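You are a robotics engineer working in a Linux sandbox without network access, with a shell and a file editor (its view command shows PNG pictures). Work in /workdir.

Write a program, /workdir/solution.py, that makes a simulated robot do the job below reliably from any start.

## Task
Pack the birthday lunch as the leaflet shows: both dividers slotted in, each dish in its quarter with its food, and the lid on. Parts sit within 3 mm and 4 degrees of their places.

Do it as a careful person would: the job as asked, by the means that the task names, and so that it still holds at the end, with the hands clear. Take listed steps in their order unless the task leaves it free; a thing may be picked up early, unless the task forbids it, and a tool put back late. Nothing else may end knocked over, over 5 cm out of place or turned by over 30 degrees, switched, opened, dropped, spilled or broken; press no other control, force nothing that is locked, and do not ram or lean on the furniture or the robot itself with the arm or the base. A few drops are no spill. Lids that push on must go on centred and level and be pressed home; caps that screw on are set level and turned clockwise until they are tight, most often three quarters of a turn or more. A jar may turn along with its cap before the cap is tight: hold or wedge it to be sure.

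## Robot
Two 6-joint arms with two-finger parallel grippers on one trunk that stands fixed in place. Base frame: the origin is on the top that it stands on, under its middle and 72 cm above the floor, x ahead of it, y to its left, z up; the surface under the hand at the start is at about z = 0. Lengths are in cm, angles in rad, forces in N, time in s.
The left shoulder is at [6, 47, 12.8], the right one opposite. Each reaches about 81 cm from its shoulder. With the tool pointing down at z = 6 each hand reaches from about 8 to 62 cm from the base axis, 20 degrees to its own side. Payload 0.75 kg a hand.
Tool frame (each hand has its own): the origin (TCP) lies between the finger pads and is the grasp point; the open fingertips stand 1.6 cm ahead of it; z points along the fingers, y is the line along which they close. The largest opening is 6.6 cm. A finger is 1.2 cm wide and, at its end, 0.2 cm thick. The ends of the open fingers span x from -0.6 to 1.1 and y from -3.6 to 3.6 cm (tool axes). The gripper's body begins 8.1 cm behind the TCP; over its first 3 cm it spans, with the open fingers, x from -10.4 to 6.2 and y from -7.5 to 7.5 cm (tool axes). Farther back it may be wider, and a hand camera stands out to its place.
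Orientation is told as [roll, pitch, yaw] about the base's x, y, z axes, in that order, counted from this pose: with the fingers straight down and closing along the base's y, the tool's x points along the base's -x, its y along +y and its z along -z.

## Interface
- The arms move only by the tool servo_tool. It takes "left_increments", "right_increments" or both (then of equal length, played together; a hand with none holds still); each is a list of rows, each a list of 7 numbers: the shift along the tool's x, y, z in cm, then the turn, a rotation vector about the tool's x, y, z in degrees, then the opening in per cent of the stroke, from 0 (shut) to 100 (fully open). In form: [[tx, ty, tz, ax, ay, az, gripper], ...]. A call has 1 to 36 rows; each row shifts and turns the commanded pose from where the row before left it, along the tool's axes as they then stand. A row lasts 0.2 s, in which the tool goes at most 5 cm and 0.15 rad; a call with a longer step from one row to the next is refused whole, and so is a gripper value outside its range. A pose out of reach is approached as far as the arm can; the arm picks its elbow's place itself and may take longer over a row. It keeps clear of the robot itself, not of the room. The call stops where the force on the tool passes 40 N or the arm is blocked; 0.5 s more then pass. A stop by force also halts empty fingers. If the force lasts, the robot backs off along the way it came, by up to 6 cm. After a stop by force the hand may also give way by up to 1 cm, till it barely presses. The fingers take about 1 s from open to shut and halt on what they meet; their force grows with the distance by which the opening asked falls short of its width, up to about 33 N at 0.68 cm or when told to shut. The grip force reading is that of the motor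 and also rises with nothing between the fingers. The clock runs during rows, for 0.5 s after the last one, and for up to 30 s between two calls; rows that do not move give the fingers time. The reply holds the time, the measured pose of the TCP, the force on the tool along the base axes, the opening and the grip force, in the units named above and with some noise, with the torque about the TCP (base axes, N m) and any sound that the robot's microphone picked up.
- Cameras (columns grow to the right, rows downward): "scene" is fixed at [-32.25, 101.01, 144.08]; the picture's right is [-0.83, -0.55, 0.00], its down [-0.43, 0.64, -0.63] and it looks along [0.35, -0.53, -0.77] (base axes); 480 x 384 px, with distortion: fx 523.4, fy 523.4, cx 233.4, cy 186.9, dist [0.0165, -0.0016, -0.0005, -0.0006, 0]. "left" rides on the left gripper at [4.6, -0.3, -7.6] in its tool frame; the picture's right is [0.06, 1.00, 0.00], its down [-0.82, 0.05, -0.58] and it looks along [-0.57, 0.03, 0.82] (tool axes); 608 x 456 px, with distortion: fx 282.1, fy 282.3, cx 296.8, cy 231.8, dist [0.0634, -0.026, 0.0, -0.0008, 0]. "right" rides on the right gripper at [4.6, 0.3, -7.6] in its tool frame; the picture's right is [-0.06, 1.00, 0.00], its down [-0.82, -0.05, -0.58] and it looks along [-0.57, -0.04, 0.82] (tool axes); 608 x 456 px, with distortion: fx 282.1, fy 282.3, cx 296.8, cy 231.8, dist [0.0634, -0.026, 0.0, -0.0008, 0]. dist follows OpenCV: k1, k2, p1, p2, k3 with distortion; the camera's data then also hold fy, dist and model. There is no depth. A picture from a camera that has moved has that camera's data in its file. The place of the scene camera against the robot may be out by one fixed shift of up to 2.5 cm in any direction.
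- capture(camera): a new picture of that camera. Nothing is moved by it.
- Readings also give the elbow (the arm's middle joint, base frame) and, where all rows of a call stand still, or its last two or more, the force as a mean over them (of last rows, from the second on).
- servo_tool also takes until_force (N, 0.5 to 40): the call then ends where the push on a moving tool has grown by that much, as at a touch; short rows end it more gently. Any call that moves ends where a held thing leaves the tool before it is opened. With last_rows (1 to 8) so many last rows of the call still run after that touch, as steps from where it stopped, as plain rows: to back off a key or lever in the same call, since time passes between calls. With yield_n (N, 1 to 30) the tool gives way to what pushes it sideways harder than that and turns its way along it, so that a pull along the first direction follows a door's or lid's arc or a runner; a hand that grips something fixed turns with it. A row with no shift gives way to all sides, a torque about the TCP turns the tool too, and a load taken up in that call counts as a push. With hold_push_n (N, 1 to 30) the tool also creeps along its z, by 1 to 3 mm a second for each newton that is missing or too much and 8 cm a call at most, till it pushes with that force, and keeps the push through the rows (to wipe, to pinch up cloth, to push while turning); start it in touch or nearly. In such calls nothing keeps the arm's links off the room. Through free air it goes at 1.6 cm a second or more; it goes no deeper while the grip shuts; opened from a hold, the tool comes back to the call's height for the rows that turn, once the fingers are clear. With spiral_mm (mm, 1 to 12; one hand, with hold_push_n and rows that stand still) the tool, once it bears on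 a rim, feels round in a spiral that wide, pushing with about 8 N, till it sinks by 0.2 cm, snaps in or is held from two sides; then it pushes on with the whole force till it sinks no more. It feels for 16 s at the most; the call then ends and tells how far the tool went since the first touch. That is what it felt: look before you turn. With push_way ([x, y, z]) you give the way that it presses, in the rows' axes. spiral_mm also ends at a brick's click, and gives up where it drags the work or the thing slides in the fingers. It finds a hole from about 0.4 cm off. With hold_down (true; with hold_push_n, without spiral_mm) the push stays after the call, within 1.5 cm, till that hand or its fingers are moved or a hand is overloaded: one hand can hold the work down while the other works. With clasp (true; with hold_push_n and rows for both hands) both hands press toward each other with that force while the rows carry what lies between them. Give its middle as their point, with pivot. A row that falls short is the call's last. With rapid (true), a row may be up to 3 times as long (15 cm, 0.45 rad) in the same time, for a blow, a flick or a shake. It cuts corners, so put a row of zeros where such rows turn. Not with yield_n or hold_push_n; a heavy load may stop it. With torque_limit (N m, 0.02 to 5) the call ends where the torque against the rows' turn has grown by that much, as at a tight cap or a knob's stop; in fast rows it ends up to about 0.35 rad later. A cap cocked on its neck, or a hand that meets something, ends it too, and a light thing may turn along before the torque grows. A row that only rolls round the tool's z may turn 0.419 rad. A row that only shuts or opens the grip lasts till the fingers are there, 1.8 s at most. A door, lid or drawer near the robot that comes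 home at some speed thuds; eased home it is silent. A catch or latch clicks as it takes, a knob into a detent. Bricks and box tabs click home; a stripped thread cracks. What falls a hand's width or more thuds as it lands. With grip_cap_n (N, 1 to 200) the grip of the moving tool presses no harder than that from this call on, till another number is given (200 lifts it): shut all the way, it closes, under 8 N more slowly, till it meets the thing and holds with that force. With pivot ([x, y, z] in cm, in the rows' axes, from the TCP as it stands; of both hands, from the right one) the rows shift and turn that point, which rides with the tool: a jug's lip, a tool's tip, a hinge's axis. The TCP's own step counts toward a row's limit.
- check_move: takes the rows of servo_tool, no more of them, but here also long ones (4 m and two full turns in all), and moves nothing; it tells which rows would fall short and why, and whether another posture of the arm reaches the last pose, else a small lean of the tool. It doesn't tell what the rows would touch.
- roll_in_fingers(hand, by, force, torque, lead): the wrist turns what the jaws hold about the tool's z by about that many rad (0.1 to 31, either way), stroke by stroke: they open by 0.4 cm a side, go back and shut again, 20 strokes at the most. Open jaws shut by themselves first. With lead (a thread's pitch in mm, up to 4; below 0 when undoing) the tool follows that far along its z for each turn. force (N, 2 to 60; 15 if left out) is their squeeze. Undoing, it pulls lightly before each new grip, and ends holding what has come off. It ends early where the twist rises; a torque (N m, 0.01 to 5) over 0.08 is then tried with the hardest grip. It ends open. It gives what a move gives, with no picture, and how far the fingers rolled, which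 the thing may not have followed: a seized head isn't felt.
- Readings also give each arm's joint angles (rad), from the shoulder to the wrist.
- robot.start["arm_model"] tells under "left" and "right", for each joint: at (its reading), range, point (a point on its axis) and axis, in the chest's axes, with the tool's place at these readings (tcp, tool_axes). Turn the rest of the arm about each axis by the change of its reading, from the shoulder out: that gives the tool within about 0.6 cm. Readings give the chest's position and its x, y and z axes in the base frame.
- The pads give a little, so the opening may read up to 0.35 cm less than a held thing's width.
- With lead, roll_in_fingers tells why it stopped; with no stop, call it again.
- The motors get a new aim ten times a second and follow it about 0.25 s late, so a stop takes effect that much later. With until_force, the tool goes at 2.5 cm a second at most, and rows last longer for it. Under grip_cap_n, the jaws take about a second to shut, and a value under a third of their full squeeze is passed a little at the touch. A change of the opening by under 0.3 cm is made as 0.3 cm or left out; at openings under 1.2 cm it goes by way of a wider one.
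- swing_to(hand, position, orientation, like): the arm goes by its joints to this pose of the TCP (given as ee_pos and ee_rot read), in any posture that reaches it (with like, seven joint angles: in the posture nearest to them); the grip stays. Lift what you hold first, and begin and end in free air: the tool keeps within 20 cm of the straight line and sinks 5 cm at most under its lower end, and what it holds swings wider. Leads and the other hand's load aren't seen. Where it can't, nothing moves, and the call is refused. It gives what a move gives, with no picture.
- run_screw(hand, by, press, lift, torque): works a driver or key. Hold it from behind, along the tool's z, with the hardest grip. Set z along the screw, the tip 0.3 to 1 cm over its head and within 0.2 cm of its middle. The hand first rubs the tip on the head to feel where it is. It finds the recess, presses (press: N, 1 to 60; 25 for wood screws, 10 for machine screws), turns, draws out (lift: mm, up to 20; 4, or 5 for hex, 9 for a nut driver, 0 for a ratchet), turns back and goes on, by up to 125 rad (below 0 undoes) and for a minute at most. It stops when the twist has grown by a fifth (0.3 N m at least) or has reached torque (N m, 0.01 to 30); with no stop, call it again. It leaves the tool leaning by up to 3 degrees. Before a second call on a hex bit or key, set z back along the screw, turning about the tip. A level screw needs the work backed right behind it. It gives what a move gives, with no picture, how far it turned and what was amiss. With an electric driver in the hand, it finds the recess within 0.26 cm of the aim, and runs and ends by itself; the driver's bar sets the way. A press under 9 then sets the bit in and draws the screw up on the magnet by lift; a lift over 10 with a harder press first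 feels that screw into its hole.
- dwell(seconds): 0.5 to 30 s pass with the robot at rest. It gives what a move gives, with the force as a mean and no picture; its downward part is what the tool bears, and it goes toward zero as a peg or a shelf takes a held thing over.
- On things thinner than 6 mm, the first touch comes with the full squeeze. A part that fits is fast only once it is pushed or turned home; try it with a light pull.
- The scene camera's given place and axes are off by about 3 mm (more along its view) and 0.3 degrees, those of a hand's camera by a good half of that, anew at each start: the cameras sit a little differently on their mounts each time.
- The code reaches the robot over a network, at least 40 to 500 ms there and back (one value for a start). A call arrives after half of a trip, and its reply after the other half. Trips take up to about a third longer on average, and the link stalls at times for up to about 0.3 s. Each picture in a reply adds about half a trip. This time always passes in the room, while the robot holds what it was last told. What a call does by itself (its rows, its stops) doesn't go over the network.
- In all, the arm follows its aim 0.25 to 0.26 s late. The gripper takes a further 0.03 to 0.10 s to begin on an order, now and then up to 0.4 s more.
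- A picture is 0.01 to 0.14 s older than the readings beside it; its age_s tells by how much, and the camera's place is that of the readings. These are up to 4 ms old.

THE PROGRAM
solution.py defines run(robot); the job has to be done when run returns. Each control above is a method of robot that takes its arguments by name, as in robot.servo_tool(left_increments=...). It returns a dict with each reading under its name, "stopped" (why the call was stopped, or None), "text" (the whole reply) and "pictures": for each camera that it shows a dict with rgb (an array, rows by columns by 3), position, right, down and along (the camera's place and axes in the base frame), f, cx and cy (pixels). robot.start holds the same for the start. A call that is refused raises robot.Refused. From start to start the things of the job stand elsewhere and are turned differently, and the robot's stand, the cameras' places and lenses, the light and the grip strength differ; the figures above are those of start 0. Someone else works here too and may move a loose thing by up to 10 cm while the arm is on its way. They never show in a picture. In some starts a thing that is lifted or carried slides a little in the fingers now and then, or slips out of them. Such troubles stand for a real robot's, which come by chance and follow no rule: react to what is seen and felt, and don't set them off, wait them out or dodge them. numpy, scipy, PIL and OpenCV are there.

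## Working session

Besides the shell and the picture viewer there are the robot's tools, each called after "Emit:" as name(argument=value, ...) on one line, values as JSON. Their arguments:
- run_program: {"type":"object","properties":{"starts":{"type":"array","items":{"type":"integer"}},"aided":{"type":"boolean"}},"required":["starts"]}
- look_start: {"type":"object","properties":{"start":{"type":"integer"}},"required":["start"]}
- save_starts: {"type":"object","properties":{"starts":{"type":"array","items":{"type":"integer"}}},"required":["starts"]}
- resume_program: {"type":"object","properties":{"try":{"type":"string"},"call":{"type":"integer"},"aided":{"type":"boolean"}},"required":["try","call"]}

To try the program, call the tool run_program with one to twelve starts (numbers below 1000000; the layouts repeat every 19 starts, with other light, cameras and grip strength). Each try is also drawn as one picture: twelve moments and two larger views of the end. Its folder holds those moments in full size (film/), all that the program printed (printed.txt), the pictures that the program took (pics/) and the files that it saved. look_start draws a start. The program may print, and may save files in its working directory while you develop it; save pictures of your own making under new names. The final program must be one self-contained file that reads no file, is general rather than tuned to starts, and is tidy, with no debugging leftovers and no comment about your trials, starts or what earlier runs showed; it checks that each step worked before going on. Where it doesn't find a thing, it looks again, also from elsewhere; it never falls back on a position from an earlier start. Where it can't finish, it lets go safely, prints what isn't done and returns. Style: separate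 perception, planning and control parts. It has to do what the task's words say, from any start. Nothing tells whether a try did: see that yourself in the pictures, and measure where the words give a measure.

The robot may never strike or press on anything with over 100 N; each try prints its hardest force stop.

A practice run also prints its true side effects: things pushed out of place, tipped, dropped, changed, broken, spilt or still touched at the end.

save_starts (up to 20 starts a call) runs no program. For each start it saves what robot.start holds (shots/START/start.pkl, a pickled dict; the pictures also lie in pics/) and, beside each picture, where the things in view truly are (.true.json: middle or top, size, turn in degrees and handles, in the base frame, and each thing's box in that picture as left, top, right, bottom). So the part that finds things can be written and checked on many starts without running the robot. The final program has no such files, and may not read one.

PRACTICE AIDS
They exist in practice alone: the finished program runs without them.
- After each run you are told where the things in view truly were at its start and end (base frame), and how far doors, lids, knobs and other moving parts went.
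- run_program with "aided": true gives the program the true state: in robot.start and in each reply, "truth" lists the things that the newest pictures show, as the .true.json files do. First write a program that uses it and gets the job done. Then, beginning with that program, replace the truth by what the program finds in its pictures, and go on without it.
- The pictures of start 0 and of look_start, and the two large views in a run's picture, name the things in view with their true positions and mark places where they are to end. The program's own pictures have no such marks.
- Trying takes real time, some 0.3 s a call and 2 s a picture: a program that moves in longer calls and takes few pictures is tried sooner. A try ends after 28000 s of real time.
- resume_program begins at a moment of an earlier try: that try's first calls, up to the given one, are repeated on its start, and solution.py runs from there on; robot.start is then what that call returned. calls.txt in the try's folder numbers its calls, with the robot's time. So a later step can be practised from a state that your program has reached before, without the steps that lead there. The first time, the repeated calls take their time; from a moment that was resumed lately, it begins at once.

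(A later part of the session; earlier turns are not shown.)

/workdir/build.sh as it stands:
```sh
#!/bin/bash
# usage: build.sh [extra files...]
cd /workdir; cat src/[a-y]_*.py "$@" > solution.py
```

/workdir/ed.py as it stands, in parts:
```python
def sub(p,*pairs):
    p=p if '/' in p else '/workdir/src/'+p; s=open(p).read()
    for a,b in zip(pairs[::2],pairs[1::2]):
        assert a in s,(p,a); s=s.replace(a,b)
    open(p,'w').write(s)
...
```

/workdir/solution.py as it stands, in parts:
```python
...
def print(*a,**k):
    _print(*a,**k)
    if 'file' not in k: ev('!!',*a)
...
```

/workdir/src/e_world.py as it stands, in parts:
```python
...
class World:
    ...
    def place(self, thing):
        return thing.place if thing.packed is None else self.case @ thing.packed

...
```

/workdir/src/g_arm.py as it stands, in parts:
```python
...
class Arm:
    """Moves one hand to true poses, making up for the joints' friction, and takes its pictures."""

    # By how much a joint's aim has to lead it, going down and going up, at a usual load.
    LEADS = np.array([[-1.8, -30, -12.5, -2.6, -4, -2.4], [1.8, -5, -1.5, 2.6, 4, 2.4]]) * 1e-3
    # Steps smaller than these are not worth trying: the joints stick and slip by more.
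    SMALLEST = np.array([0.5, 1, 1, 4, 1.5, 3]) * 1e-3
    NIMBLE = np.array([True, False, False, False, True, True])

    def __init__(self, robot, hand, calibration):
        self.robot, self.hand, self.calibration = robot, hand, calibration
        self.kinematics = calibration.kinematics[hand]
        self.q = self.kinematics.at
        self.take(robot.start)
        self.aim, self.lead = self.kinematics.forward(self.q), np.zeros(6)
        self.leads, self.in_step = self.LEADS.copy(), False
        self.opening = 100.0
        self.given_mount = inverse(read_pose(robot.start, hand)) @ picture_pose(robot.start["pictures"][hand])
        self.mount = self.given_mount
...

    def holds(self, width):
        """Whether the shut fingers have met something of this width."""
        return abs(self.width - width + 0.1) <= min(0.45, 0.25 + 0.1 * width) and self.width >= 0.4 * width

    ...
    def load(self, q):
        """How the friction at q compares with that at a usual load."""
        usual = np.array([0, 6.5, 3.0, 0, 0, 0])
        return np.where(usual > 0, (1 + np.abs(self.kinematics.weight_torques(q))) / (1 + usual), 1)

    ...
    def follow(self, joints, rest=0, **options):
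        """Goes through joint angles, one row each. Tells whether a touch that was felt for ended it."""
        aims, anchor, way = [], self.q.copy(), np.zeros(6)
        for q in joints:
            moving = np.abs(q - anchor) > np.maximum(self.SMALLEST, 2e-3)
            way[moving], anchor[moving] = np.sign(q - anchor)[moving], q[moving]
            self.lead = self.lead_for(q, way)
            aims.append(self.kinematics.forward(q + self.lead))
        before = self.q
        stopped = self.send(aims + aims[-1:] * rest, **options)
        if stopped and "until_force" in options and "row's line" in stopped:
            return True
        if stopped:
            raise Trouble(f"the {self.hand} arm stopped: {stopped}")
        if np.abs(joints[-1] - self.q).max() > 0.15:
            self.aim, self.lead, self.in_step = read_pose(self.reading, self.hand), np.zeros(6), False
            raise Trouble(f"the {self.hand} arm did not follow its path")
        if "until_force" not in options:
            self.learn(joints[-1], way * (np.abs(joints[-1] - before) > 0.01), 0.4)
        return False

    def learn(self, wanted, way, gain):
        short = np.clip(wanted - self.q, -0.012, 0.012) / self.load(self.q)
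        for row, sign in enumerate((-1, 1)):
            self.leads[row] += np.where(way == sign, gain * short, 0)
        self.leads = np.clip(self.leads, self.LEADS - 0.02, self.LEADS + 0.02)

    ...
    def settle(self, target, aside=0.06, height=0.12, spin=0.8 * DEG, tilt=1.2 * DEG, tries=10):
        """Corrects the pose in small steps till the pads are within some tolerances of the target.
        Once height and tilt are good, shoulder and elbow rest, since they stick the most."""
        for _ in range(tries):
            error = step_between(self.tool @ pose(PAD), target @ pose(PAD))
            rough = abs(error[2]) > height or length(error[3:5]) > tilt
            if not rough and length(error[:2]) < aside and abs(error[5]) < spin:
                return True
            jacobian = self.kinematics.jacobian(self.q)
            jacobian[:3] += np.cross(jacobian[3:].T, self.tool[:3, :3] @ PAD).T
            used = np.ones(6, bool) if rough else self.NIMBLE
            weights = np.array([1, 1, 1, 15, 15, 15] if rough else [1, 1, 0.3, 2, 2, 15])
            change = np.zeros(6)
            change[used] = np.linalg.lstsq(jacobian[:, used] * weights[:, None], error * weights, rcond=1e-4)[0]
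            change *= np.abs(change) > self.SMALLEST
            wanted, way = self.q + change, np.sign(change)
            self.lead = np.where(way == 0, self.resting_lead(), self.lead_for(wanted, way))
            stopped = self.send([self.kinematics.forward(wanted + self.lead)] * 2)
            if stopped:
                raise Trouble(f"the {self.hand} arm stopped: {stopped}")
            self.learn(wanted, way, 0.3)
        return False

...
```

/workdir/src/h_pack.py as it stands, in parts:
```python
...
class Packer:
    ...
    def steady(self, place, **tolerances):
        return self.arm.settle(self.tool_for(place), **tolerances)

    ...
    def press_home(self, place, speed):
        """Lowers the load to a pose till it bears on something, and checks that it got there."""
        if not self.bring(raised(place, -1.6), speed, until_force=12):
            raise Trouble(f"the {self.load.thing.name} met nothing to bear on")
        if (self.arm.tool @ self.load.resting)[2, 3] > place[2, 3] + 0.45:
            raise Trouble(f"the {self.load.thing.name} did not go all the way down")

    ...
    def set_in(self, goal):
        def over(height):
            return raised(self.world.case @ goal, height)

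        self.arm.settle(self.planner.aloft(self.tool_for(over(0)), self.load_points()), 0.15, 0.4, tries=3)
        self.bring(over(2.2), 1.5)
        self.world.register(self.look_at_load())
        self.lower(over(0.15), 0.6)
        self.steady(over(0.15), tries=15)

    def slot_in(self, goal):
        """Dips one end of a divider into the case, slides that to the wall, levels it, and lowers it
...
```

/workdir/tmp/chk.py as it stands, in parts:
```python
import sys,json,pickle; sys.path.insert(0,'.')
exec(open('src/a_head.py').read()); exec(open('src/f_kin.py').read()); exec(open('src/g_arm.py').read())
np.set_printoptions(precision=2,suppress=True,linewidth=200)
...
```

```bash
cd /workdir && cat src/b_job.py
```

```text
# =====================================================================================
# The job: what the things look like, how they can be held, and where the leaflet puts them
# =====================================================================================

CASE_OUTER = (12.0, 9.8)
CASE_INNER = (11.42, 9.22)
CASE_HEIGHT = 5.5
CASE_FLOOR = 0.6
BOARD_HEIGHT = 0.8
LIGHT_SQUEEZE = 4.0
FULL_SQUEEZE = 200.0

# Ranges of hue (degrees), saturation and brightness (against the picture's bright parts),
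# and how softly the range of saturation ends.
PAINTS = {
    "red": ((-14, 17), (0.52, 2), (0.12, 9), 0.1),
    "pink": ((-45, 13), (0.11, 0.54), (0.3, 9), 0.1),
    "salmon": ((10, 28), (0.33, 2), (0.3, 9), 0.1),
    "orange": ((22, 43), (0.6, 2), (0.25, 9), 0.1),
    "yellow": ((36, 66), (0.48, 2), (0.3, 9), 0.1),
    "skin": ((55, 115), (0.14, 0.62), (0.12, 0.6), 0.1),
    "jade": ((97, 170), (0.1, 0.45), (0.2, 9), 0.1),
    "greenish": ((58, 200), (0.02, 0.6), (0.12, 9), 0.1),
    "blue": ((190, 260), (0.14, 2), (0.15, 9), 0.1),
    "white": ((-99, 399), (-1, 0.19), (0.45, 9), 0.22),
    "black": ((-99, 399), (-1, 2), (-1, 0.33), 0.1),
}
LIT = ("lit",)   # of any colour, but a narrow band that is lighter than what lies beside it


def loft(centres, levels, steps=24):
    """A convex body. At each level (z, radius) its outline keeps that radius round the centres."""
    ring = np.array([heading(angle)[:2] for angle in np.arange(steps) * 2 * np.pi / steps])
    points = []
    for z, radius in levels:
        cloud = (np.array(centres)[:, None] + radius * ring).reshape(-1, 2)
        outline = cloud[cv2.convexHull(cloud.astype(np.float32), returnPoints=False)[:, 0]]
        points.append(np.c_[outline, np.full(len(outline), z)])
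    return np.vstack(points)


def corners(x, y):
    return [(x, y), (-x, y), (-x, -y), (x, -y)]


def block(xs, half_width, zs):
    return np.array(list(itertools.product(xs, (-half_width, half_width), zs)), float)


@dataclass
class Patch:
    """A part of a thing that shows in some paints, as a union of convex pieces."""
    paints: tuple
    pieces: list
    slopes: tuple = (-2, 2)   # it shows to eyes at these elevations (sines) over the thing's top

    def shows_at(self, slope):
        return self.slopes[0] <= slope < self.slopes[1]


@dataclass
class Solid:
    """A prism with rounded corners that the hand must not touch; with a wall, it is hollow."""
    half: tuple
    top: float
    radius: float = 0.0
    wall: float = 0.0
    yaw: float = 0.0

    @property
    def box(self):
        return block((-self.half[0], self.half[0]), self.half[1], (0, self.top))

    @property
    def filled(self):
        return replace(self, wall=0.0)

    def distance(self, points):
        points = points @ turn(self.yaw * UP) if self.yaw else points
        x, y = (np.abs(points[..., k]) - self.half[k] + self.radius for k in (0, 1))
        aside = box_distance(x, y) - self.radius
        if self.wall:
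            aside = np.abs(aside + self.wall / 2) - self.wall / 2
        return box_distance(aside, np.abs(points[..., 2] - self.top / 2) - self.top / 2)


def box_distance(a, b):
    return np.hypot(np.maximum(a, 0), np.maximum(b, 0)) + np.minimum(np.maximum(a, b), 0)


@dataclass
class Grip:
    """Where the pads go (in the thing's frame), the heading of their closing line, and how far
    the hand leans along that line: by a right angle or two, for a thing that has fallen over."""
    point: tuple
    closing: float
    width: float
    cost: float = 0.0
    lean: float = 0.0


@dataclass(eq=False)
class Kind:
    name: str
    patches: list
    solids: list
    grips: list
    period: float              # the turn after which its outline repeats; 0 for a round thing
    seat: str = "plain"        # how it goes in: plain, slot or plug
    squeeze: float = FULL_SQUEEZE
    marks: np.ndarray = None   # points on the lines of its top, which tell its front from its back
    mark_shade: float = 0.0    # +1 for light lines, -1 for dark ones
    topping: Patch = None      # what stands out from its top, and tells that from its foot
    in_case: "Kind" = None     # how it looks in the red case, if that differs

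    @property
    def height(self):
        return max(solid.top for solid in self.solids)

    @property
    def middle(self):
        return np.array([0, 0, self.height / 2])

    @property
    def radius(self):
        return max(length(np.subtract(solid.half, solid.radius)) + solid.radius for solid in self.solids)

    @property
    def is_food(self):
        return self.squeeze < FULL_SQUEEZE

    @property
    def hangs_by_wall(self):
        """Whether it is held by one sloping wall, so that it hangs askew."""
        return bool(self.grips[0].lean)

    @property
    def box(self):
        return self.solids[0].box

    @property
    def surface(self):
        return np.vstack([piece for patch in self.patches for piece in patch.pieces])

    @property
    def repeat(self):
        """The turn after which it looks the same."""
        return self.period if self.marks is None else 2 * np.pi

    @property
    def like_turns(self):
        return np.arange(0, 2 * np.pi - 0.01, self.repeat or 15 * DEG)

    def half_turned(self, place, axis):
        return place @ pose(self.middle, turn(np.pi * axis)) @ pose(-self.middle)

    def slope_to(self, place, eye):
        """The sine of an eye's elevation over the top."""
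        return unit(apply(inverse(place), eye) - self.height * UP)[2]

    def heading_at(self, place):
        """Which way a long thing runs; None for the others."""
        return yaw_of(place) if self.radius > 5 else None


def food_grips(faces, heights, low, offsets=(0,)):
    """Grips across some pairs of faces (heading, width): from above, best at the first of the heights,
    and from below, at a low one."""
    levels = [(z, 0.5 * rank, 0) for rank, z in enumerate(heights)] + [(low, 0, np.pi)]
    return [Grip((x, 0, z), closing * DEG, width, cost + 3 * abs(x), lean)
            for closing, width in faces for z, cost, lean in levels for x in offsets]


def side_grips(offsets, aside, height):
    """Grips across the height of a long thing that lies on its side."""
    return [Grip((end * x, side * aside, height / 2), 90 * DEG, height, 0.3 * x, side * 90 * DEG)
            for x in offsets for end, side in itertools.product((1, -1), repeat=2)]


def divider(name, half, bridge, offsets):
    pieces = [block((side * 0.4, side * half), 0.245, (0, 3.97)) for side in (1, -1)]
    pieces.append(block((-half, half), 0.245, bridge))
    grips = [Grip((end * x, 0, z), 90 * DEG, 0.5, 0.3 * x + 2 * (z - 1.5))
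             for x in offsets for end in (1, -1) for z in (1.5, 2.5)] + side_grips((2.0, 4.0), 0.22, 4.0)
    top = Patch(LIT, [block((side * 0.48, side * half), 0.235, (4.0,)) for side in (1, -1)])
    kind = Kind(name, [Patch(("red",), pieces)], [Solid((half, 0.25), 4.0)], grips, np.pi, "slot")
    return replace(kind, in_case=replace(kind, patches=[top]))


def dish_patches(paint, centres, levels, steps=24):
    """From above a dish is known by its rim, which is the last of its levels; else by its whole body."""
    return [Patch((paint,), [loft(centres, levels[-1:], steps)], (0.4, 2)),
            Patch((paint,), [loft(centres, levels, steps)], (-2, 0.4))]


def oblong_dish(name, paint, paint_in_case):
    shape = corners(4.01, 2.13), [(0, 0.3), (0.3, 0.53), (2.0, 0.78)]
    solids = [Solid((4.8, 2.9), 2.0, 0.6, 0.3), Solid((4.8, 2.9), 0.4, 0.6)]
    grips = [Grip((0, side * 2.75, 1.7), 90 * DEG, 0.3, 0.0, -side * 4 * DEG) for side in (1, -1)]
    grips += [Grip((end * 2.6, 0, 0.9), 90 * DEG, 5.45, 0.0, np.pi) for end in (1, -1)]
    kind = Kind(name, dish_patches(paint, *shape), solids, grips, np.pi)
    return replace(kind, in_case=replace(kind, patches=dish_patches(paint_in_case, *shape)))


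def round_dish(name, paint):
    levels = [(0, 2.25), (0.4, 2.55), (0.9, 2.8), (1.5, 2.92), (2.8, 2.985)]
    patches = dish_patches(paint, [(0, 0)], levels, 48) + [Patch((), [loft([(0, 0)], levels[:1], 48)], (-2, -0.4))]
    solids = [Solid((2.95, 2.95), 2.8, 2.95, 0.3), Solid((2.6, 2.6), 0.4, 2.6)]
    grips = [Grip((0, 0, 2.2), closing * DEG, 5.75) for closing in range(0, 180, 15)]
    grips += [Grip((0, 0, 1.2), closing * DEG, 5.55, 0.0, np.pi) for closing in range(0, 180, 30)]
    return Kind(name, patches, solids, grips, 0.0)


def salmon():
    centres = [(2.71, 0.74), (-2.22, 1.02), (-2.71, -0.74), (2.22, -1.02)]
    body = loft(centres, [(0, 0.2), (0.1, 0.44), (0.34, 0.54), (1.81, 0.54), (1.94, 0.48), (2, 0.35)])
    chevron = np.vstack([np.linspace((0, 1.05, 2), (0.42, 0, 2), 6), np.linspace((0.42, 0, 2), (0.22, -1.05, 2), 6)])
    marks = np.vstack([chevron + (0.69 * k - 2.7, 0, 0) for k in range(8)])
    grips = food_grips([(86.8, 2.85)], (1.3, 1.55), 0.8, (0, 1.7, -1.7)) + side_grips((1.7,), 0.3, 2.0)
    return Kind("salmon", [Patch(("salmon",), [body])], [Solid((3.2, 1.42), 2.0, 0.5, yaw=-3.2 * DEG)],
                grips, np.pi, "plain", LIGHT_SQUEEZE, marks, 1.0)


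def omelette():
    body = loft(corners(0.41, 0.91), [(0, 0.76), (0.28, 1.0), (2.26, 1.0), (2.4, 0.93)])
    spiral = np.array([(1.2 - 0.00158 * angle) * heading(angle * DEG) * (1, 1.36, 0) + 2.4 * UP
                       for angle in range(0, 560, 8)])
    return Kind("omelette", [Patch(("yellow",), [body])], [Solid((1.41, 1.91), 2.4, 0.9)],
                food_grips([(0, 2.82), (90, 3.82)], (1.5, 1.9), 1.0), np.pi, "plain", LIGHT_SQUEEZE, spiral, -1.0)


def pumpkin():
    centres = corners(0.72, 0.72)
    skin = np.vstack([loft(centres, [(2.28, 0.81), (2.64, 0.78)]), loft([(0, 0)], [(2.82, 1.24), (2.9, 0.5)], 12)])
    flesh = loft(centres, [(0, 0.55), (0.3, 0.81), (2.28, 0.81)])
    patches = [Patch(("orange", "skin"), [np.vstack([flesh, skin])]),
               Patch(("skin",), [skin], (-0.04, 2)), Patch(("orange",), [flesh], (-2, -0.04))]
    return Kind("pumpkin", patches, [Solid((1.51, 1.51), 2.9, 0.8)],
                food_grips([(0, 3.02), (90, 3.02)], (1.7, 2.1), 1.1), np.pi / 2, "plain", LIGHT_SQUEEZE)


def rice():
    lobes = [[0.97 * heading(k * 72 * DEG)[:2]] for k in range(5)]
    top = [loft(lobe, [(3.2, 1.0)]) for lobe in lobes] + [loft([(0, 0)], [(3.2, 1.0)], 8)]
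    body = [loft(lobe, [(0, 0.7), (0.34, 1.03), (3.07, 1.03), (3.22, 0.93)]) for lobe in lobes]
    plum = Patch(("red",), [loft([(0, 0)], [(3.2, 0.55), (3.38, 0.45), (3.5, 0.2)], 12)], (0.3, 2))
    body.append(loft([(0, 0)], [(0, 1.0), (3.2, 1.0)], 8))
    patches = [Patch(("white",), top, (0.3, 2)), plum, Patch((), body, (0.3, 2)), Patch(("white",), body, (-2, 0.3))]
    grips = food_grips([(18 + 36 * k, 3.7) for k in range(5)], (2.4, 2.7), 1.1)
    solids = [Solid((1.95, 1.95), 3.2, 1.95)]
    return Kind("rice", patches, solids, grips, 72 * DEG, "plain", LIGHT_SQUEEZE, topping=plum)


def lid():
    plate = block((-11.96, 11.96), 9.77, (0.62, 1.2))
    with_case = block((-11.96, 11.96), 9.77, (0.6 - CASE_HEIGHT, 1.2))
    handle = Patch(("red",), [loft(corners(3.77, 0.59), [(1.3, 0.2), (2.8, 0.2), (3.0, 0.03)], 12)])
    solids = [Solid(CASE_OUTER, 1.2), Solid((4.0, 0.8), 3.0)]
    kind = Kind("lid", [Patch(("black",), [plate]), handle], solids, [Grip((0, 0, 2.05), 90 * DEG, 1.6)], np.pi, "plug")
    return replace(kind, in_case=replace(kind, patches=[Patch(("black",), [with_case]), handle]))


CASE = Kind("case", [Patch(("red",), [block((-CASE_INNER[0], CASE_INNER[0]), CASE_INNER[1], (CASE_HEIGHT,))])],
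            [Solid(CASE_OUTER, CASE_HEIGHT, 0, 0.58), Solid(CASE_OUTER, CASE_FLOOR)], [], np.pi)


@dataclass(eq=False)
class Thing:
    kind: Kind
    goal: np.ndarray            # its pose in the case's frame, by the leaflet
    dish: "Thing" = None        # what it stands on
    place: np.ndarray = None    # where it was last seen
    trust: float = 0.0          # how well that was borne out, 0 to 1
    packed: np.ndarray = None   # its pose in the case's frame, once it is in
    origin: np.ndarray = None   # where it lay before it was brought to the case
    last: np.ndarray = None     # where it was before it was lost from sight
    carries: int = 0            # how often it has been carried to its goal
    tries: int = 0              # how often the work on it has gone wrong
    not_at: list = field(default_factory=list)   # points where a closer look did not find it

    @property
    def name(self):
        return self.kind.name


def leaflet_steps():
    """The things in the leaflet's order. The case's x runs to the reader's right, its y away."""
    def in_quarter(kind, right, back):
        return Thing(kind, flat_pose(5.82 * right, 4.72 * back, CASE_FLOOR))

    def on(dish, kind, x=0.0):
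        return Thing(kind, shifted(dish.goal, (x, 0, dish.kind.solids[1].top)), dish)

    long = Thing(divider("long divider", 11.33, (0, 2.0), (1.5,)), flat_pose(0, 0, CASE_FLOOR))
    short = Thing(divider("short divider", 9.12, (2.05, 3.97), (2.2, 3.2)), flat_pose(0, 0, CASE_FLOOR, 90 * DEG))
    pink = in_quarter(round_dish("pink dish", "pink"), -1, -1)
    white = in_quarter(round_dish("white dish", "white"), 1, 1)
    green = in_quarter(oblong_dish("green dish", "jade", "greenish"), 1, -1)
    blue = in_quarter(oblong_dish("blue dish", "blue", "blue"), -1, 1)
    slice_kind = omelette()
    return [long, short, pink, white, green, blue,
            on(green, slice_kind, 2.0), on(green, slice_kind, -2.0), on(blue, salmon()),
            on(pink, rice()), on(white, pumpkin()), Thing(lid(), flat_pose(0, 0, CASE_HEIGHT - 0.6))]
```

```bash
cd /workdir && cat src/f_plan.py; cat src/a_head.py | sed -n 1,60p
```

```text
CRUISE = CASE_HEIGHT + 1.7
FULL_OPENING = 6.6
SIDES = {"left": 1, "right": -1}

# Points on the outside of one finger (with the jaws shut) and of the hand's body.
FINGER_POINTS = np.array([(x, y, FINGERTIP - h) for h in np.r_[0:4:0.3, 4.4:8:0.8] for x, y in (
    (-0.2 - 0.353 * h, 0.09 * h), (-0.2 - 0.353 * h, min(0.15 + 0.39 * h, 2.8)), (0.33, min(0.25 + 0.4 * h, 2.8)),
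    (0.85 + 0.21 * h, min(0.32 + 0.4 * h, 2.8)), (0.85 + 0.21 * h, 0.09 * h))])
BODY_POINTS = np.array([(x, y, z) for z in (-8.1, -12.0) for xs, ys in (
    (np.linspace(-10.4, 6.2, 8), (-3, 3)), ((-3, 3), (-7.5, -5, 5, 7.5))) for x in xs for y in ys])

# Directions in the tool frame along which a camera sees past the fingers.
ONE_SIGHT = np.array([[-0.25, 0, 1]])
STEREO_SIGHTS = np.array([[-0.14, -0.2, 1], [-0.36, 0.2, 1]])

# Points of the table to search over, and spots where a thing may be put down on its way.
# Both are given for the left side, and hold mirrored for the right.
LOOKOUTS = ((14, 14), (29, 12), (34, 36), (42, 14), (22, 34), (22, 58), (40, 56), (8, 26))
RELAY_SPOTS = ((11.5, 0), (11.5, 5), (11.5, 10), (11.5, 18), (9, 9), (18, 0), (25, 0), (32, 0), (37, 0),
               (18, 7), (25, 7), (35, 6), (9, 13))
RELAY_COST = 5.0

# Where the hands meet to pass a thing on, and attitudes to choose from for that.
MEETING = np.array([24.0, 0.0, 20.0])
ATTITUDES = Rotation.random(1500, random_state=0).as_matrix()
PASSING_GAP = 1.3


def hand_points(tools, openings):
    """Points on the fingers and the body, for each of some poses and openings."""
    finger = FINGER_POINTS + np.multiply.outer(np.broadcast_to(openings, len(tools)), (0, 0.5, 0))[:, None]
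    points = np.hstack([finger, finger * (1, -1, 1), np.tile(BODY_POINTS, (len(tools), 1, 1))])
    return points @ tools[:, :3, :3].transpose(0, 2, 1) + tools[:, None, :3, 3]


def way_out(tools):
    """The most upward direction in which open fingers slide off what is between them."""
    return unit(UP - tools[..., 2, 1, None] * tools[..., :3, 1])


def hands_crowding(first, second):
    """The cost of two hands, given by their points, being so near each other."""
    margins = np.where(np.arange(len(first)) < 2 * len(FINGER_POINTS), 0.25, 2.0)
    gap = (cdist(first, second) - margins - margins[:, None]).min()
    return 16 * max(0.7 - gap, 0) ** 2 if gap > 0 else np.inf


@cache
def holds_of(kind):
    """The ways to hold a kind of thing: the tool's poses in its frame, their widths and costs."""
    pitches = [0] + [way * pitch * DEG for pitch in (6, 12, 18, 25, 35, 45, 55, 70, 90) for way in (1, -1)]
    ways = []
    for grip, flip, pitch in itertools.product(kind.grips, (np.pi / 2, -np.pi / 2), pitches):
        axes = turn(grip.lean * np.cross(UP, heading(grip.closing))) @ hand_axes(grip.closing + flip, pitch)
        ways.append((pose(grip.point, axes) @ pose(-PAD), grip.width, grip.cost))
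    return [np.array(column) for column in zip(*ways)]


@dataclass
class Leg:
    """One carry of a thing."""
    hand: str
    hold: np.ndarray   # the tool's pose in the thing's frame
    width: float
    end: np.ndarray    # where the thing is set down: in the case's frame if that is its goal
    to_goal: bool
    cost: float
    then: "Leg" = None   # the other hand's leg, if that takes the thing over in the air


class Planner:
    """Chooses hands, holds, viewpoints and ways through the air."""

    def __init__(self, world):
        self.world, self.kinematics = world, world.calibration.kinematics

    # ---- ways

    @staticmethod
    def parking(hand):
        return pose((27, 44 * SIDES[hand], 16), hand_axes(0))

    @staticmethod
    def aloft(tool, load=()):
        """The pose, raised till the hand and the points of its load pass over everything."""
        lowest = apply(tool, np.vstack([FINGER_POINTS, BODY_POINTS, *load]))[:, 2].min()
        return raised(tool, max(CRUISE - lowest, 0))

    def crossing(self, hand, q, target, load=()):
        """Joint angles that take the tool to the target through free air: in a straight line,
        else joint by joint, in a bow that leads up or away from the trunk."""
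        arm, forward = self.kinematics[hand], partial(self.world.calibration.tool, hand)
        speed = 3.0 if len(load) else 4.5
        ways = [partial(arm.line, q, target, speed, forward)]
        ways += [partial(arm.bow, q, target, speed, forward, up, out) for out in (0, 0.4) for up in (0.1, 0.25, 0.45)]
        for way in ways:
            with suppress(Trouble):
                joints = way()
                points = np.array([apply(forward(row), np.vstack([FINGER_POINTS[:5], BODY_POINTS, *load]))
                                   for row in (q, *joints)])
                gaps = np.minimum(self.world.clearance(points), points[..., 2] - CRUISE + 1.5).min(1)
                if gaps.min() > min(0.5, gaps[0] - 0.2, gaps[-1] - 0.2):
                    return joints
        raise Trouble("there is no free way to a pose")

    # ---- viewpoints

    def viewpoints(self, hand, camera, point, distance, sights, yaw, along=None):
        """Tool poses from which the camera sees a point along each of the sights, with a yaw near the
        given one. A long thing's heading may be given: it is to lie across the picture."""
        yaws, pitches = (grid.ravel() for grid in np.meshgrid(np.arange(0, 360, 15) * DEG, np.arange(-30, 65, 7) * DEG))
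        axes = np.array([hand_axes(*angles) for angles in zip(yaws, pitches)])
        steepness = -(axes @ unit(sights.mean(0)))[:, 2]
        cost = 14 * (1 - steepness) + 0.5 * (1 - np.cos(yaws - yaw))
        if along is not None:
            cost += 4 * np.cos(yaws - along) ** 2
        options = []
        for sight in unit(sights):
            tools = np.tile(np.eye(4), (len(axes), 1, 1))
            tools[:, :3, :3], tools[:, :3, 3] = axes, point - axes @ (distance * sight + camera)
            points = hand_points(tools, FULL_OPENING)
            tools[:, 2, 3] += np.maximum(CRUISE - points[..., 2].min(1), 0)
            gaps = self.world.clearance(hand_points(tools, FULL_OPENING)).min(1)
            cost += 0.4 * self.kinematics[hand].strain(tools)
            cost += np.where(gaps > 0.8, 0.5 * np.maximum(1.7 - gaps, 0), np.inf)
            options.append(tools)
        return [tools[cost.argmin()] for tools in options], cost.min()

    def rim_standpoint(self, view, tool, least_rise):
        """A pose near the given one from which the camera sees sides of the case's rim of both
        directions, past what hides parts of the given view."""
        shifts = np.array(list(itertools.product(range(-8, 9, 2), range(-8, 9, 2), (least_rise, least_rise + 3))))
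        tools, rim = np.array([shifted(tool, shift) for shift in shifts]), apply(self.world.case, RIM_POINTS)
        seen = view.sees(view.lens(np.array([apply(inverse(tool @ view.mount), rim) for tool in tools])),
                         cv2.dilate(view.hidden, np.ones((25, 25))))
        fewest = np.minimum(*(seen[:, RIM_AXES == axis].sum(1) for axis in (0, 1)))
        cost = 0.7 * length(shifts) - np.minimum(fewest, 28) + self.kinematics[view.hand].strain(tools)
        cost[self.world.clearance(hand_points(tools, view.width)).min(1) < 1] = np.inf
        return tools[cost.argmin()] if np.isfinite(cost.min()) else tool

    # ---- holds

    def room(self, thing, place, tools, openings):
        """The least gap between the hand and all else, for some poses of the tool at a thing.
        A hand that comes in sideways needs more, and along its whole way."""
        points = hand_points(tools, openings)
        floor = min(BOARD_HEIGHT, apply(place, thing.kind.box)[:, 2].max() - 0.6)
        gaps = np.minimum(self.world.clearance(points, thing), points[..., 2] - floor + 0.1)
        sideways = np.abs(tools[:, 2, 1]) > 0.2
        if sideways.any():
            swept = [points[sideways] + back * way_out(tools[sideways])[:, None] for back in np.arange(0, 4.6, 0.75)]
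            gaps[sideways] = np.minimum(gaps[sideways], self.world.clearance(np.array(swept), thing).min(0) - 0.1)
        body = apply(inverse(place), points[:, -len(BODY_POINTS):])
        return np.min([gaps.min(1)] + [solid.distance(body).min(1) for solid in thing.kind.solids], 0)

    def opening(self, thing, place, leg):
        """The opening that keeps the fingers as far from the thing as from its neighbours."""
        gaps = np.arange(0.2, 0.85, 0.05)
        openings = np.minimum(leg.width + 2 * gaps, FULL_OPENING)
        room = self.room(thing, place, np.tile(place @ leg.hold, (len(gaps), 1, 1)), openings)
        return openings[np.argmax((room >= np.minimum(gaps, room[0] - 0.01)) * gaps)]

    def efforts(self, hand, thing, place, usable):
        """For each usable hold, how awkward it is to take a thing or let it go at a place."""
        holds, widths, _ = holds_of(thing.kind)
        tools = place @ holds
        high = tools.copy()
        high[:, 2, 3] += max(CRUISE - place[2, 3], 0)
        lean = angle_between(tools[:, :3, 2], -UP)
        cost = np.maximum(self.kinematics[hand].strain(tools), self.kinematics[hand].strain(high))
        cost = np.where(usable & (lean < 62 * DEG), cost + (lean / (24 * DEG)) ** 2, np.inf)
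        chosen = np.flatnonzero(np.isfinite(cost))
        if len(chosen):
            room = self.room(thing, place, tools[chosen], widths[chosen] + 0.4)
            cost[chosen] += np.where(room > -0.25, 16 * np.maximum(0.45 - room, 0) ** 2, np.inf)
        return cost

    def next_leg(self, thing, active, shake=0.0):
        """The next carry on a thing's cheapest way to its goal: straight there, or to a spot
        where it can be taken anew. Shake varies the choice after a failure."""
        holds, widths, costs = holds_of(thing.kind)
        costs = costs + shake * np.random.default_rng(thing.tries).random(len(costs))
        every, place, goals = np.ones(len(holds), bool), self.world.place(thing), self.world.goals(thing)
        takes = {hand: self.efforts(hand, thing, place, every) + costs + 0.3 * (hand != active) for hand in SIDES}
        puts = {hand: np.array([self.efforts(hand, thing, self.world.case @ goal, every) for goal in goals])
                for hand in SIDES}
        legs = []
        for hand in SIDES:
            total = takes[hand] + puts[hand]
            goal, k = np.unravel_index(total.argmin(), total.shape)
            legs.append(Leg(hand, holds[k], widths[k], goals[goal], True, total.min()))
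        if min(leg.cost for leg in legs) > RELAY_COST:
            for relay in self.relays(thing):
                there = {hand: self.efforts(hand, thing, relay, every) for hand in SIDES}
                rest = min((there[hand] + costs + puts[hand].min(0)).min() for hand in SIDES)
                for hand in SIDES:
                    k = (takes[hand] + there[hand]).argmin()
                    cost = takes[hand][k] + there[hand][k] + rest + RELAY_COST
                    legs.append(Leg(hand, holds[k], widths[k], relay, False, cost))
        if not any(np.isfinite(leg.cost) for leg in legs):
            for giver, taker in itertools.permutations(SIDES):
                legs.append(self.passing(thing.kind, giver, taker, takes[giver]))
        best = min(legs, key=lambda leg: leg.cost)
        if not np.isfinite(best.cost):
            raise Trouble(f"no hand can take the {thing.name} as it lies")
        return best

    def passing(self, kind, giver, taker, takes):
        """A leg that ends in the air, where the other hand takes a thing over from its upper side."""
        holds, widths, costs = holds_of(kind)
        lean = angle_between(holds[:, :3, 2], -UP)
        firsts, seconds = np.argsort(takes)[:20], np.flatnonzero(lean < 28 * DEG)
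        places = np.array([pose(MEETING - attitude @ kind.middle, attitude) for attitude in ATTITUDES])
        gives = self.reaching_across(giver, places[:, None] @ holds[firsts]) + takes[firsts]
        gets = self.reaching_across(taker, places[:, None] @ holds[seconds])
        gets += (costs + (lean / (24 * DEG)) ** 2)[seconds]
        hands = [hand_points(holds[chosen], widths[chosen] + PASSING_GAP) for chosen in (firsts, seconds)]
        crowding = np.array([[hands_crowding(first, second) for second in hands[1]] for first in hands[0]])
        total = gives[:, :, None] + gets[:, None] + crowding
        place, first, second = np.unravel_index(total.argmin(), total.shape)
        then = Leg(taker, holds[seconds[second]], widths[seconds[second]], None, False, 0.0)
        return Leg(giver, holds[firsts[first]], widths[firsts[first]], places[place], False, total.min(), then)

    def reaching_across(self, hand, tools):
        """How awkward some poses are for a hand that has to point toward the other one's side."""
        across = -SIDES[hand] * tools[..., 1, 2]
        cost = self.kinematics[hand].strain(tools.reshape(-1, 4, 4)).reshape(across.shape)
        return np.where((across > 0.3) & (tools[..., 2, 2] < 0.1), cost + 4 * (1 - across), np.inf)

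    def refuge(self, thing, leg):
        """A leg that ends a carry early: on the bare table, or where the thing lay before."""
        same = np.abs(holds_of(thing.kind)[0] - leg.hold).max((1, 2)) < 1e-6
        spots = [(relay @ flat_pose(0, 0, 0, yaw), 1)
                 for relay, yaw in itertools.product(self.relays(thing), thing.kind.like_turns[:5])]
        spots.append((thing.origin, 50 * (tilt_of(thing.origin) > 6 * DEG or thing.kind.seat == "slot")))
        spots.append((thing.last, 60))
        costs = [self.efforts(leg.hand, thing, spot, same).min() + extra for spot, extra in spots]
        order = np.argsort(costs + 3 * np.random.default_rng(thing.tries).random(len(costs)) * (not leg.to_goal))
        end = spots[order[0]][0] if np.isfinite(min(costs)) else thing.origin
        return replace(leg, end=end, to_goal=False, then=None)

    def relays(self, thing):
        """Upright poses that touch nothing, at the first few spots of bare table that have room."""
        outline = np.vstack([np.linspace(a, b, 12) for a, b in itertools.combinations(thing.kind.box, 2)])

        def has_room(relay):
            points = apply(relay, outline)
            return self.world.is_bare(points) and self.world.clearance(points, thing).min() > 1

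        yaws = np.arange(0, thing.kind.repeat or 0.1, 30 * DEG)
        spots = dict.fromkeys((x, y * side) for x, y in RELAY_SPOTS for side in SIDES.values())
        by_spot = ([*filter(has_room, (flat_pose(x, y, 0, yaw) for yaw in yaws))] for x, y in spots)
        return itertools.chain(*itertools.islice(filter(len, by_spot), 8))


"""Packs the birthday lunch as its leaflet shows.

The parts of this file, in order: geometry, the job, perception, planning, control.
Lengths are in cm and angles in rad; a pose is a 4 x 4 matrix in the base frame.
"""
import itertools
from contextlib import suppress
from dataclasses import dataclass, field, replace
from functools import cache, partial

import cv2
import numpy as np
from scipy.linalg import block_diag
from scipy.ndimage import gaussian_filter1d, map_coordinates, maximum_filter1d, uniform_filter1d
from scipy.spatial.distance import cdist
from scipy.spatial.transform import Rotation

DEG = np.pi / 180
UP = np.array([0.0, 0.0, 1.0])


class Trouble(Exception):
    """A step did not go as planned."""


# A picture that makes no sense may also end a fit in a numerical error.
SETBACKS = (Trouble, ValueError, cv2.error)


# =====================================================================================
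# Geometry
# =====================================================================================

def turn(vector):
    """Rotation matrix of a rotation vector."""
    return cv2.Rodrigues(np.asarray(vector, float))[0]


def turn_vector(matrix):
    return Rotation.from_matrix(matrix).as_rotvec()


def pose(position=(0, 0, 0), rotation=None):
    out = np.eye(4)
    out[:3, 3] = position
    if rotation is not None:
        out[:3, :3] = rotation
    return out


def flat_pose(x, y, z, yaw=0.0):
    return pose((x, y, z), turn(yaw * UP))


def inverse(a):
    return pose(-a[:3, :3].T @ a[:3, 3], a[:3, :3].T)


def apply(a, points):
    return np.asarray(points) @ a[:3, :3].T + a[:3, 3]
```

```bash
cd /workdir && grep -n "bears\|check_down" src/*.py; cat ed.py; cp -r src tmp/src_035 && cat > tmp/e.py <<'E'
from ed import *
sub('src/g_arm.py',
'''    NIMBLE = np.array([True, False, False, False, True, True])
''','''    NIMBLE = np.array([True, False, False, False, True, True])
    # An upward force of more newtons than this is not the joints' friction.
    BEARING = 12.0
''',
'''    def holds(self, width):
''','''    @property
    def bears(self):
        """Whether the hand or its load bears on something."""
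        return self.reading[f"{self.hand}_ft_force"][2] > self.BEARING

    def holds(self, width):
''',
'''    def learn(self, wanted, way, gain):
        short''','''    def learn(self, wanted, way, gain):
        if self.bears:
            return
        short''',
'''        """Corrects the pose in small steps till the pads are within some tolerances of the target.
        Once height and tilt are good, shoulder and elbow rest, since they stick the most."""''',
'''        """Corrects the pose in small steps till the pads are within some tolerances of the target, or the hand
        bears on something. Once height and tilt are good, shoulder and elbow rest, since they stick the most."""''',
'''                return True
            jacobian = self.kinematics.jacobian(self.q)''','''                return True
            if self.bears:
                break
            jacobian = self.kinematics.jacobian(self.q)''')
sub('src/h_pack.py',
'''        if (self.arm.tool @ self.load.resting)[2, 3] > place[2, 3] + 0.45:
            raise''','''        self.check_down(place, 0.45)

    def check_down(self, place, allowance):
        if (self.arm.tool @ self.load.resting)[2, 3] > place[2, 3] + allowance:
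            raise''',
'''        self.steady(over(0.15), tries=15)
''','''        self.steady(over(0.15), tries=15)
        self.check_down(over(0), 1.6)
''')
E
./py tmp/e.py && diff -r tmp/src_035 src; cat dev.py | head -120
```

```text
src/h_pack.py:257:        """Lowers the load to a pose till it bears on something, and checks that it got there."""
def sub(p,*pairs):
    p=p if '/' in p else '/workdir/src/'+p; s=open(p).read()
    for a,b in zip(pairs[::2],pairs[1::2]):
        assert a in s,(p,a); s=s.replace(a,b)
    open(p,'w').write(s)
def cut(p,a,b,new):
    p=p if '/' in p else '/workdir/src/'+p; s=open(p).read(); i=s.index(a); j=s.index(b,i) if b else len(s); open(p,'w').write(s[:i]+new+s[j:])
diff -r tmp/src_035/g_arm.py src/g_arm.py
22a23,24
>     # An upward force of more newtons than this is not the joints' friction.
>     BEARING = 12.0
58a61,65
>     @property
>     def bears(self):
>         """Whether the hand or its load bears on something."""
>         return self.reading[f"{self.hand}_ft_force"][2] > self.BEARING
> 
156a164,165
>         if self.bears:
>             return
173,174c182,183
<         """Corrects the pose in small steps till the pads are within some tolerances of the target.
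<         Once height and tilt are good, shoulder and elbow rest, since they stick the most."""
---
>         """Corrects the pose in small steps till the pads are within some tolerances of the target, or the hand
>         bears on something. Once height and tilt are good, shoulder and elbow rest, since they stick the most."""
179a189,190
>             if self.bears:
>                 break
diff -r tmp/src_035/h_pack.py src/h_pack.py
260c260,263
<         if (self.arm.tool @ self.load.resting)[2, 3] > place[2, 3] + 0.45:
---
>         self.check_down(place, 0.45)
> 
>     def check_down(self, place, allowance):
>         if (self.arm.tool @ self.load.resting)[2, 3] > place[2, 3] + allowance:
307a311
>         self.check_down(over(0), 1.6)


# ---------------- development wrapper
import pickle,time,traceback
np.set_printoptions(precision=2,suppress=True,linewidth=200)
NAMES={'long divider':'long divider','short divider':'short divider','blue dish':'blue oblong dish','green dish':'green oblong dish','white dish':'white round dish','pink dish':'pink round dish','salmon':'grilled salmon piece','omelette':'omelette slice','pumpkin':'simmered pumpkin piece','rice':'moulded rice','lid':'lacquer lid'}
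LOG=[]; EV=open('events.txt','w')
class Proxy:
    def __init__(s,robot): s.r=robot; s.start=robot.start; s.Refused=robot.Refused; s.n=0; s.f=open('texts.txt','w'); s.truth=None; s.t=0
    def __getattr__(s,name):
        def call(**k):
            out=getattr(s.r,name)(**k); s.n+=1; s.t=out.get('time',s.t)
            if out.get('truth'): s.truth=out['truth']
            lines=[l for l in out['text'].split('\n') if not l.startswith(('left_','right_','chest','time'))]
            h='left' if 'left_increments' in k or k.get('hand')=='left' or k.get('camera')=='left' else 'right'
            s.f.write(f"{s.n} {name} {h} t={out.get('time')} pos={out.get(h+'_ee_pos')} F={out.get(h+'_ft_force')} w={out.get(h+'_grip_width')} ff={out.get(h+'_finger_force')} | {' '.join(lines)[:400]}\n"); s.f.flush()
            return out
        return call
def ev(*a): print(PX.n,*a,file=EV,flush=True)
def ps(T): return 'None' if T is None else f"({T[0,3]:.2f} {T[1,3]:.2f} {T[2,3]:.2f} y{yaw_of(T)/DEG:.1f} t{tilt_of(T)/DEG:.1f})"
def tru(thing,near):
    c=[t for t in PX.truth or [] if t['name']==NAMES[thing.name]]
    if not c or near is None: return ''
    t=min(c,key=lambda t:length(np.array(t['centre'])-near[:3,3])); return f"true({t['centre'][0]} {t['centre'][1]} {t['foot_top_z'][0]} y{t['yaw']} t{t['tilt']})"
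def wrapm(cls,name,after):
    f=getattr(cls,name)
    def g(self,*a,**k):
        r=f(self,*a,**k); after(self,r,*a,**k); return r
    setattr(cls,name,g)
def _look(self,v):
    LOG.append(dict(n=PX.n,hand=v.hand,q=v.q,f=v.focal,c=v.centre,dist=v.dist,width=v.width,view=v,truth=PX.truth,case=PK.world.case.copy(),load=PK.load and PK.load.thing.name,held=PK.load and PK.load.held,
      things=[(t.name,t.place,t.packed,t.trust) for t in PK.world.things]))
    if len(LOG)>14: _strip(LOG[-15])
def _strip(l):
    v=l.pop('view',None)
    if v is not None: l.update(tool=v.tool.copy(),mount=v.mount.copy())
wrapm(Arm,'look',_look)
wrapm(World,'register',lambda s,r,v:ev('  rim',r,ps(s.case)) if not r or VERBOSE else None)
wrapm(World,'locate',lambda s,r,t,vs:ev('locate',t.name,vs[0].hand[0],r and f"{r.score:.2f}/{r.seen:.2f} {ps(r.place)} {tru(t,r.place)}"))
wrapm(World,'locate_seated',lambda s,r,t,vs:ev('seated',t.name,vs[0].hand[0],r and f"{r.score:.2f}/{r.seen:.2f} {ps(r.place)} {tru(t,r.place)}"))
wrapm(Packer,'press_home',lambda s,r,p,v:ev('  pressed',ps(s.arm.tool@s.load.resting),s.arm.reading[s.arm.hand+'_ft_force'],s.arm.reading['stopped']))
_cf=World.confirm
def _confirm(s,t,v,d):
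    a=s.place(t); r=_cf(s,t,v,d); ev('  confirm',f'{r.score:.2f}/{r.seen:.2f}',(step_between(a,t.place)*[1,1,1,57.3,57.3,57.3])[[0,1,2,5]])
World.confirm=_confirm
_st=Packer.steady
def _steady(s,p,**k):
    n=PX.n; r=_st(s,p,**k)
    if not r or k.get('tries',10)>=10: ev('  steady',r,PX.n-n,step_between(p,s.arm.tool@s.load.resting)*[1,1,1,57.3,57.3,57.3])
Packer.steady=_steady
wrapm(Packer,'is_home',lambda s,r,t,lim:t.packed is not None and ev('  home',r,s.world.miss(t)*[1,1,57.3,57.3],ps(t.packed)))
wrapm(Packer,'take',lambda s,r,t,l:ev('  took',l.hand[0],'goal' if l.to_goal else 'pass' if l.then else 'relay',f"cost {l.cost:.1f} pitch {np.degrees(np.arccos(min(1,-l.hold[2,2]))):.0f} w {s.arm.width}"))
_sih=seen_in_hand
def seen_in_hand(kind,view,held,*a,**k):
    r=_sih(kind,view,held,*a,**k); h,sc=r; m=pose(kind.middle); ev('  inhand','SLID' if sc else 'firm',step_between(held@m,h@m)*[1,1,1,57.3,57.3,57.3],tru(PK.load.thing,view.tool@h),ps(view.tool@h) if PX.truth else ''); return r
_print=print
def print(*a,**k):
    _print(*a,**k)
    if 'file' not in k: ev('!!',*a)
wrapm(Packer,'let_go',lambda s,r:ev('  leads',s.arm.hand[0],*np.round((s.arm.leads-Arm.LEADS)*1e3).astype(int)))
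_po=Packer.pass_on
def _pass(s):
    g=s.arm; n=PX.n; ev('  passing',g.hand[0])
    try: _po(s)
    finally: ev('  passed',s.arm.hand[0],'w',s.arm.width)
Packer.pass_on=_pass
VERBOSE=False
def main(pk):
    try: pk.work(); _print('packed')
    except Trouble as e: print('STOPPED',e)
    finally: pk.finish()
def run(robot):
    global PX,PK
    PX=Proxy(robot)
    if 'left' not in robot.start.get('pictures',{}) or 'right' not in robot.start['pictures']:
        st={**robot.start,**robot.dwell(seconds=0.5)}; st['pictures']={h:robot.capture(camera=h)['pictures'][h] for h in SIDES}; PX.start=st
    PK=Packer(PX)
    try: main(PK)
    except Exception: _print(traceback.format_exc()[-900:]); ev(traceback.format_exc())
    finally:
        for l in LOG: _strip(l)
        pickle.dump(LOG,open('log.pkl','wb')); _print('calls',PX.n,'t',PX.t)
```

```bash
cd /workdir && ./build.sh && ./py -c "import solution; print('ok')" && rm -f events.txt && cp solution.py tmp/solution_036.py && wc solution.py && grep -n "truth\|open(\|pickle" solution.py; awk 'length>120' solution.py | wc -l
```

```text
ok
  2244  13157 110890 solution.py
1779:    def open(self):
1864:        self.arm.open()
1989:            taker.open()
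0
```

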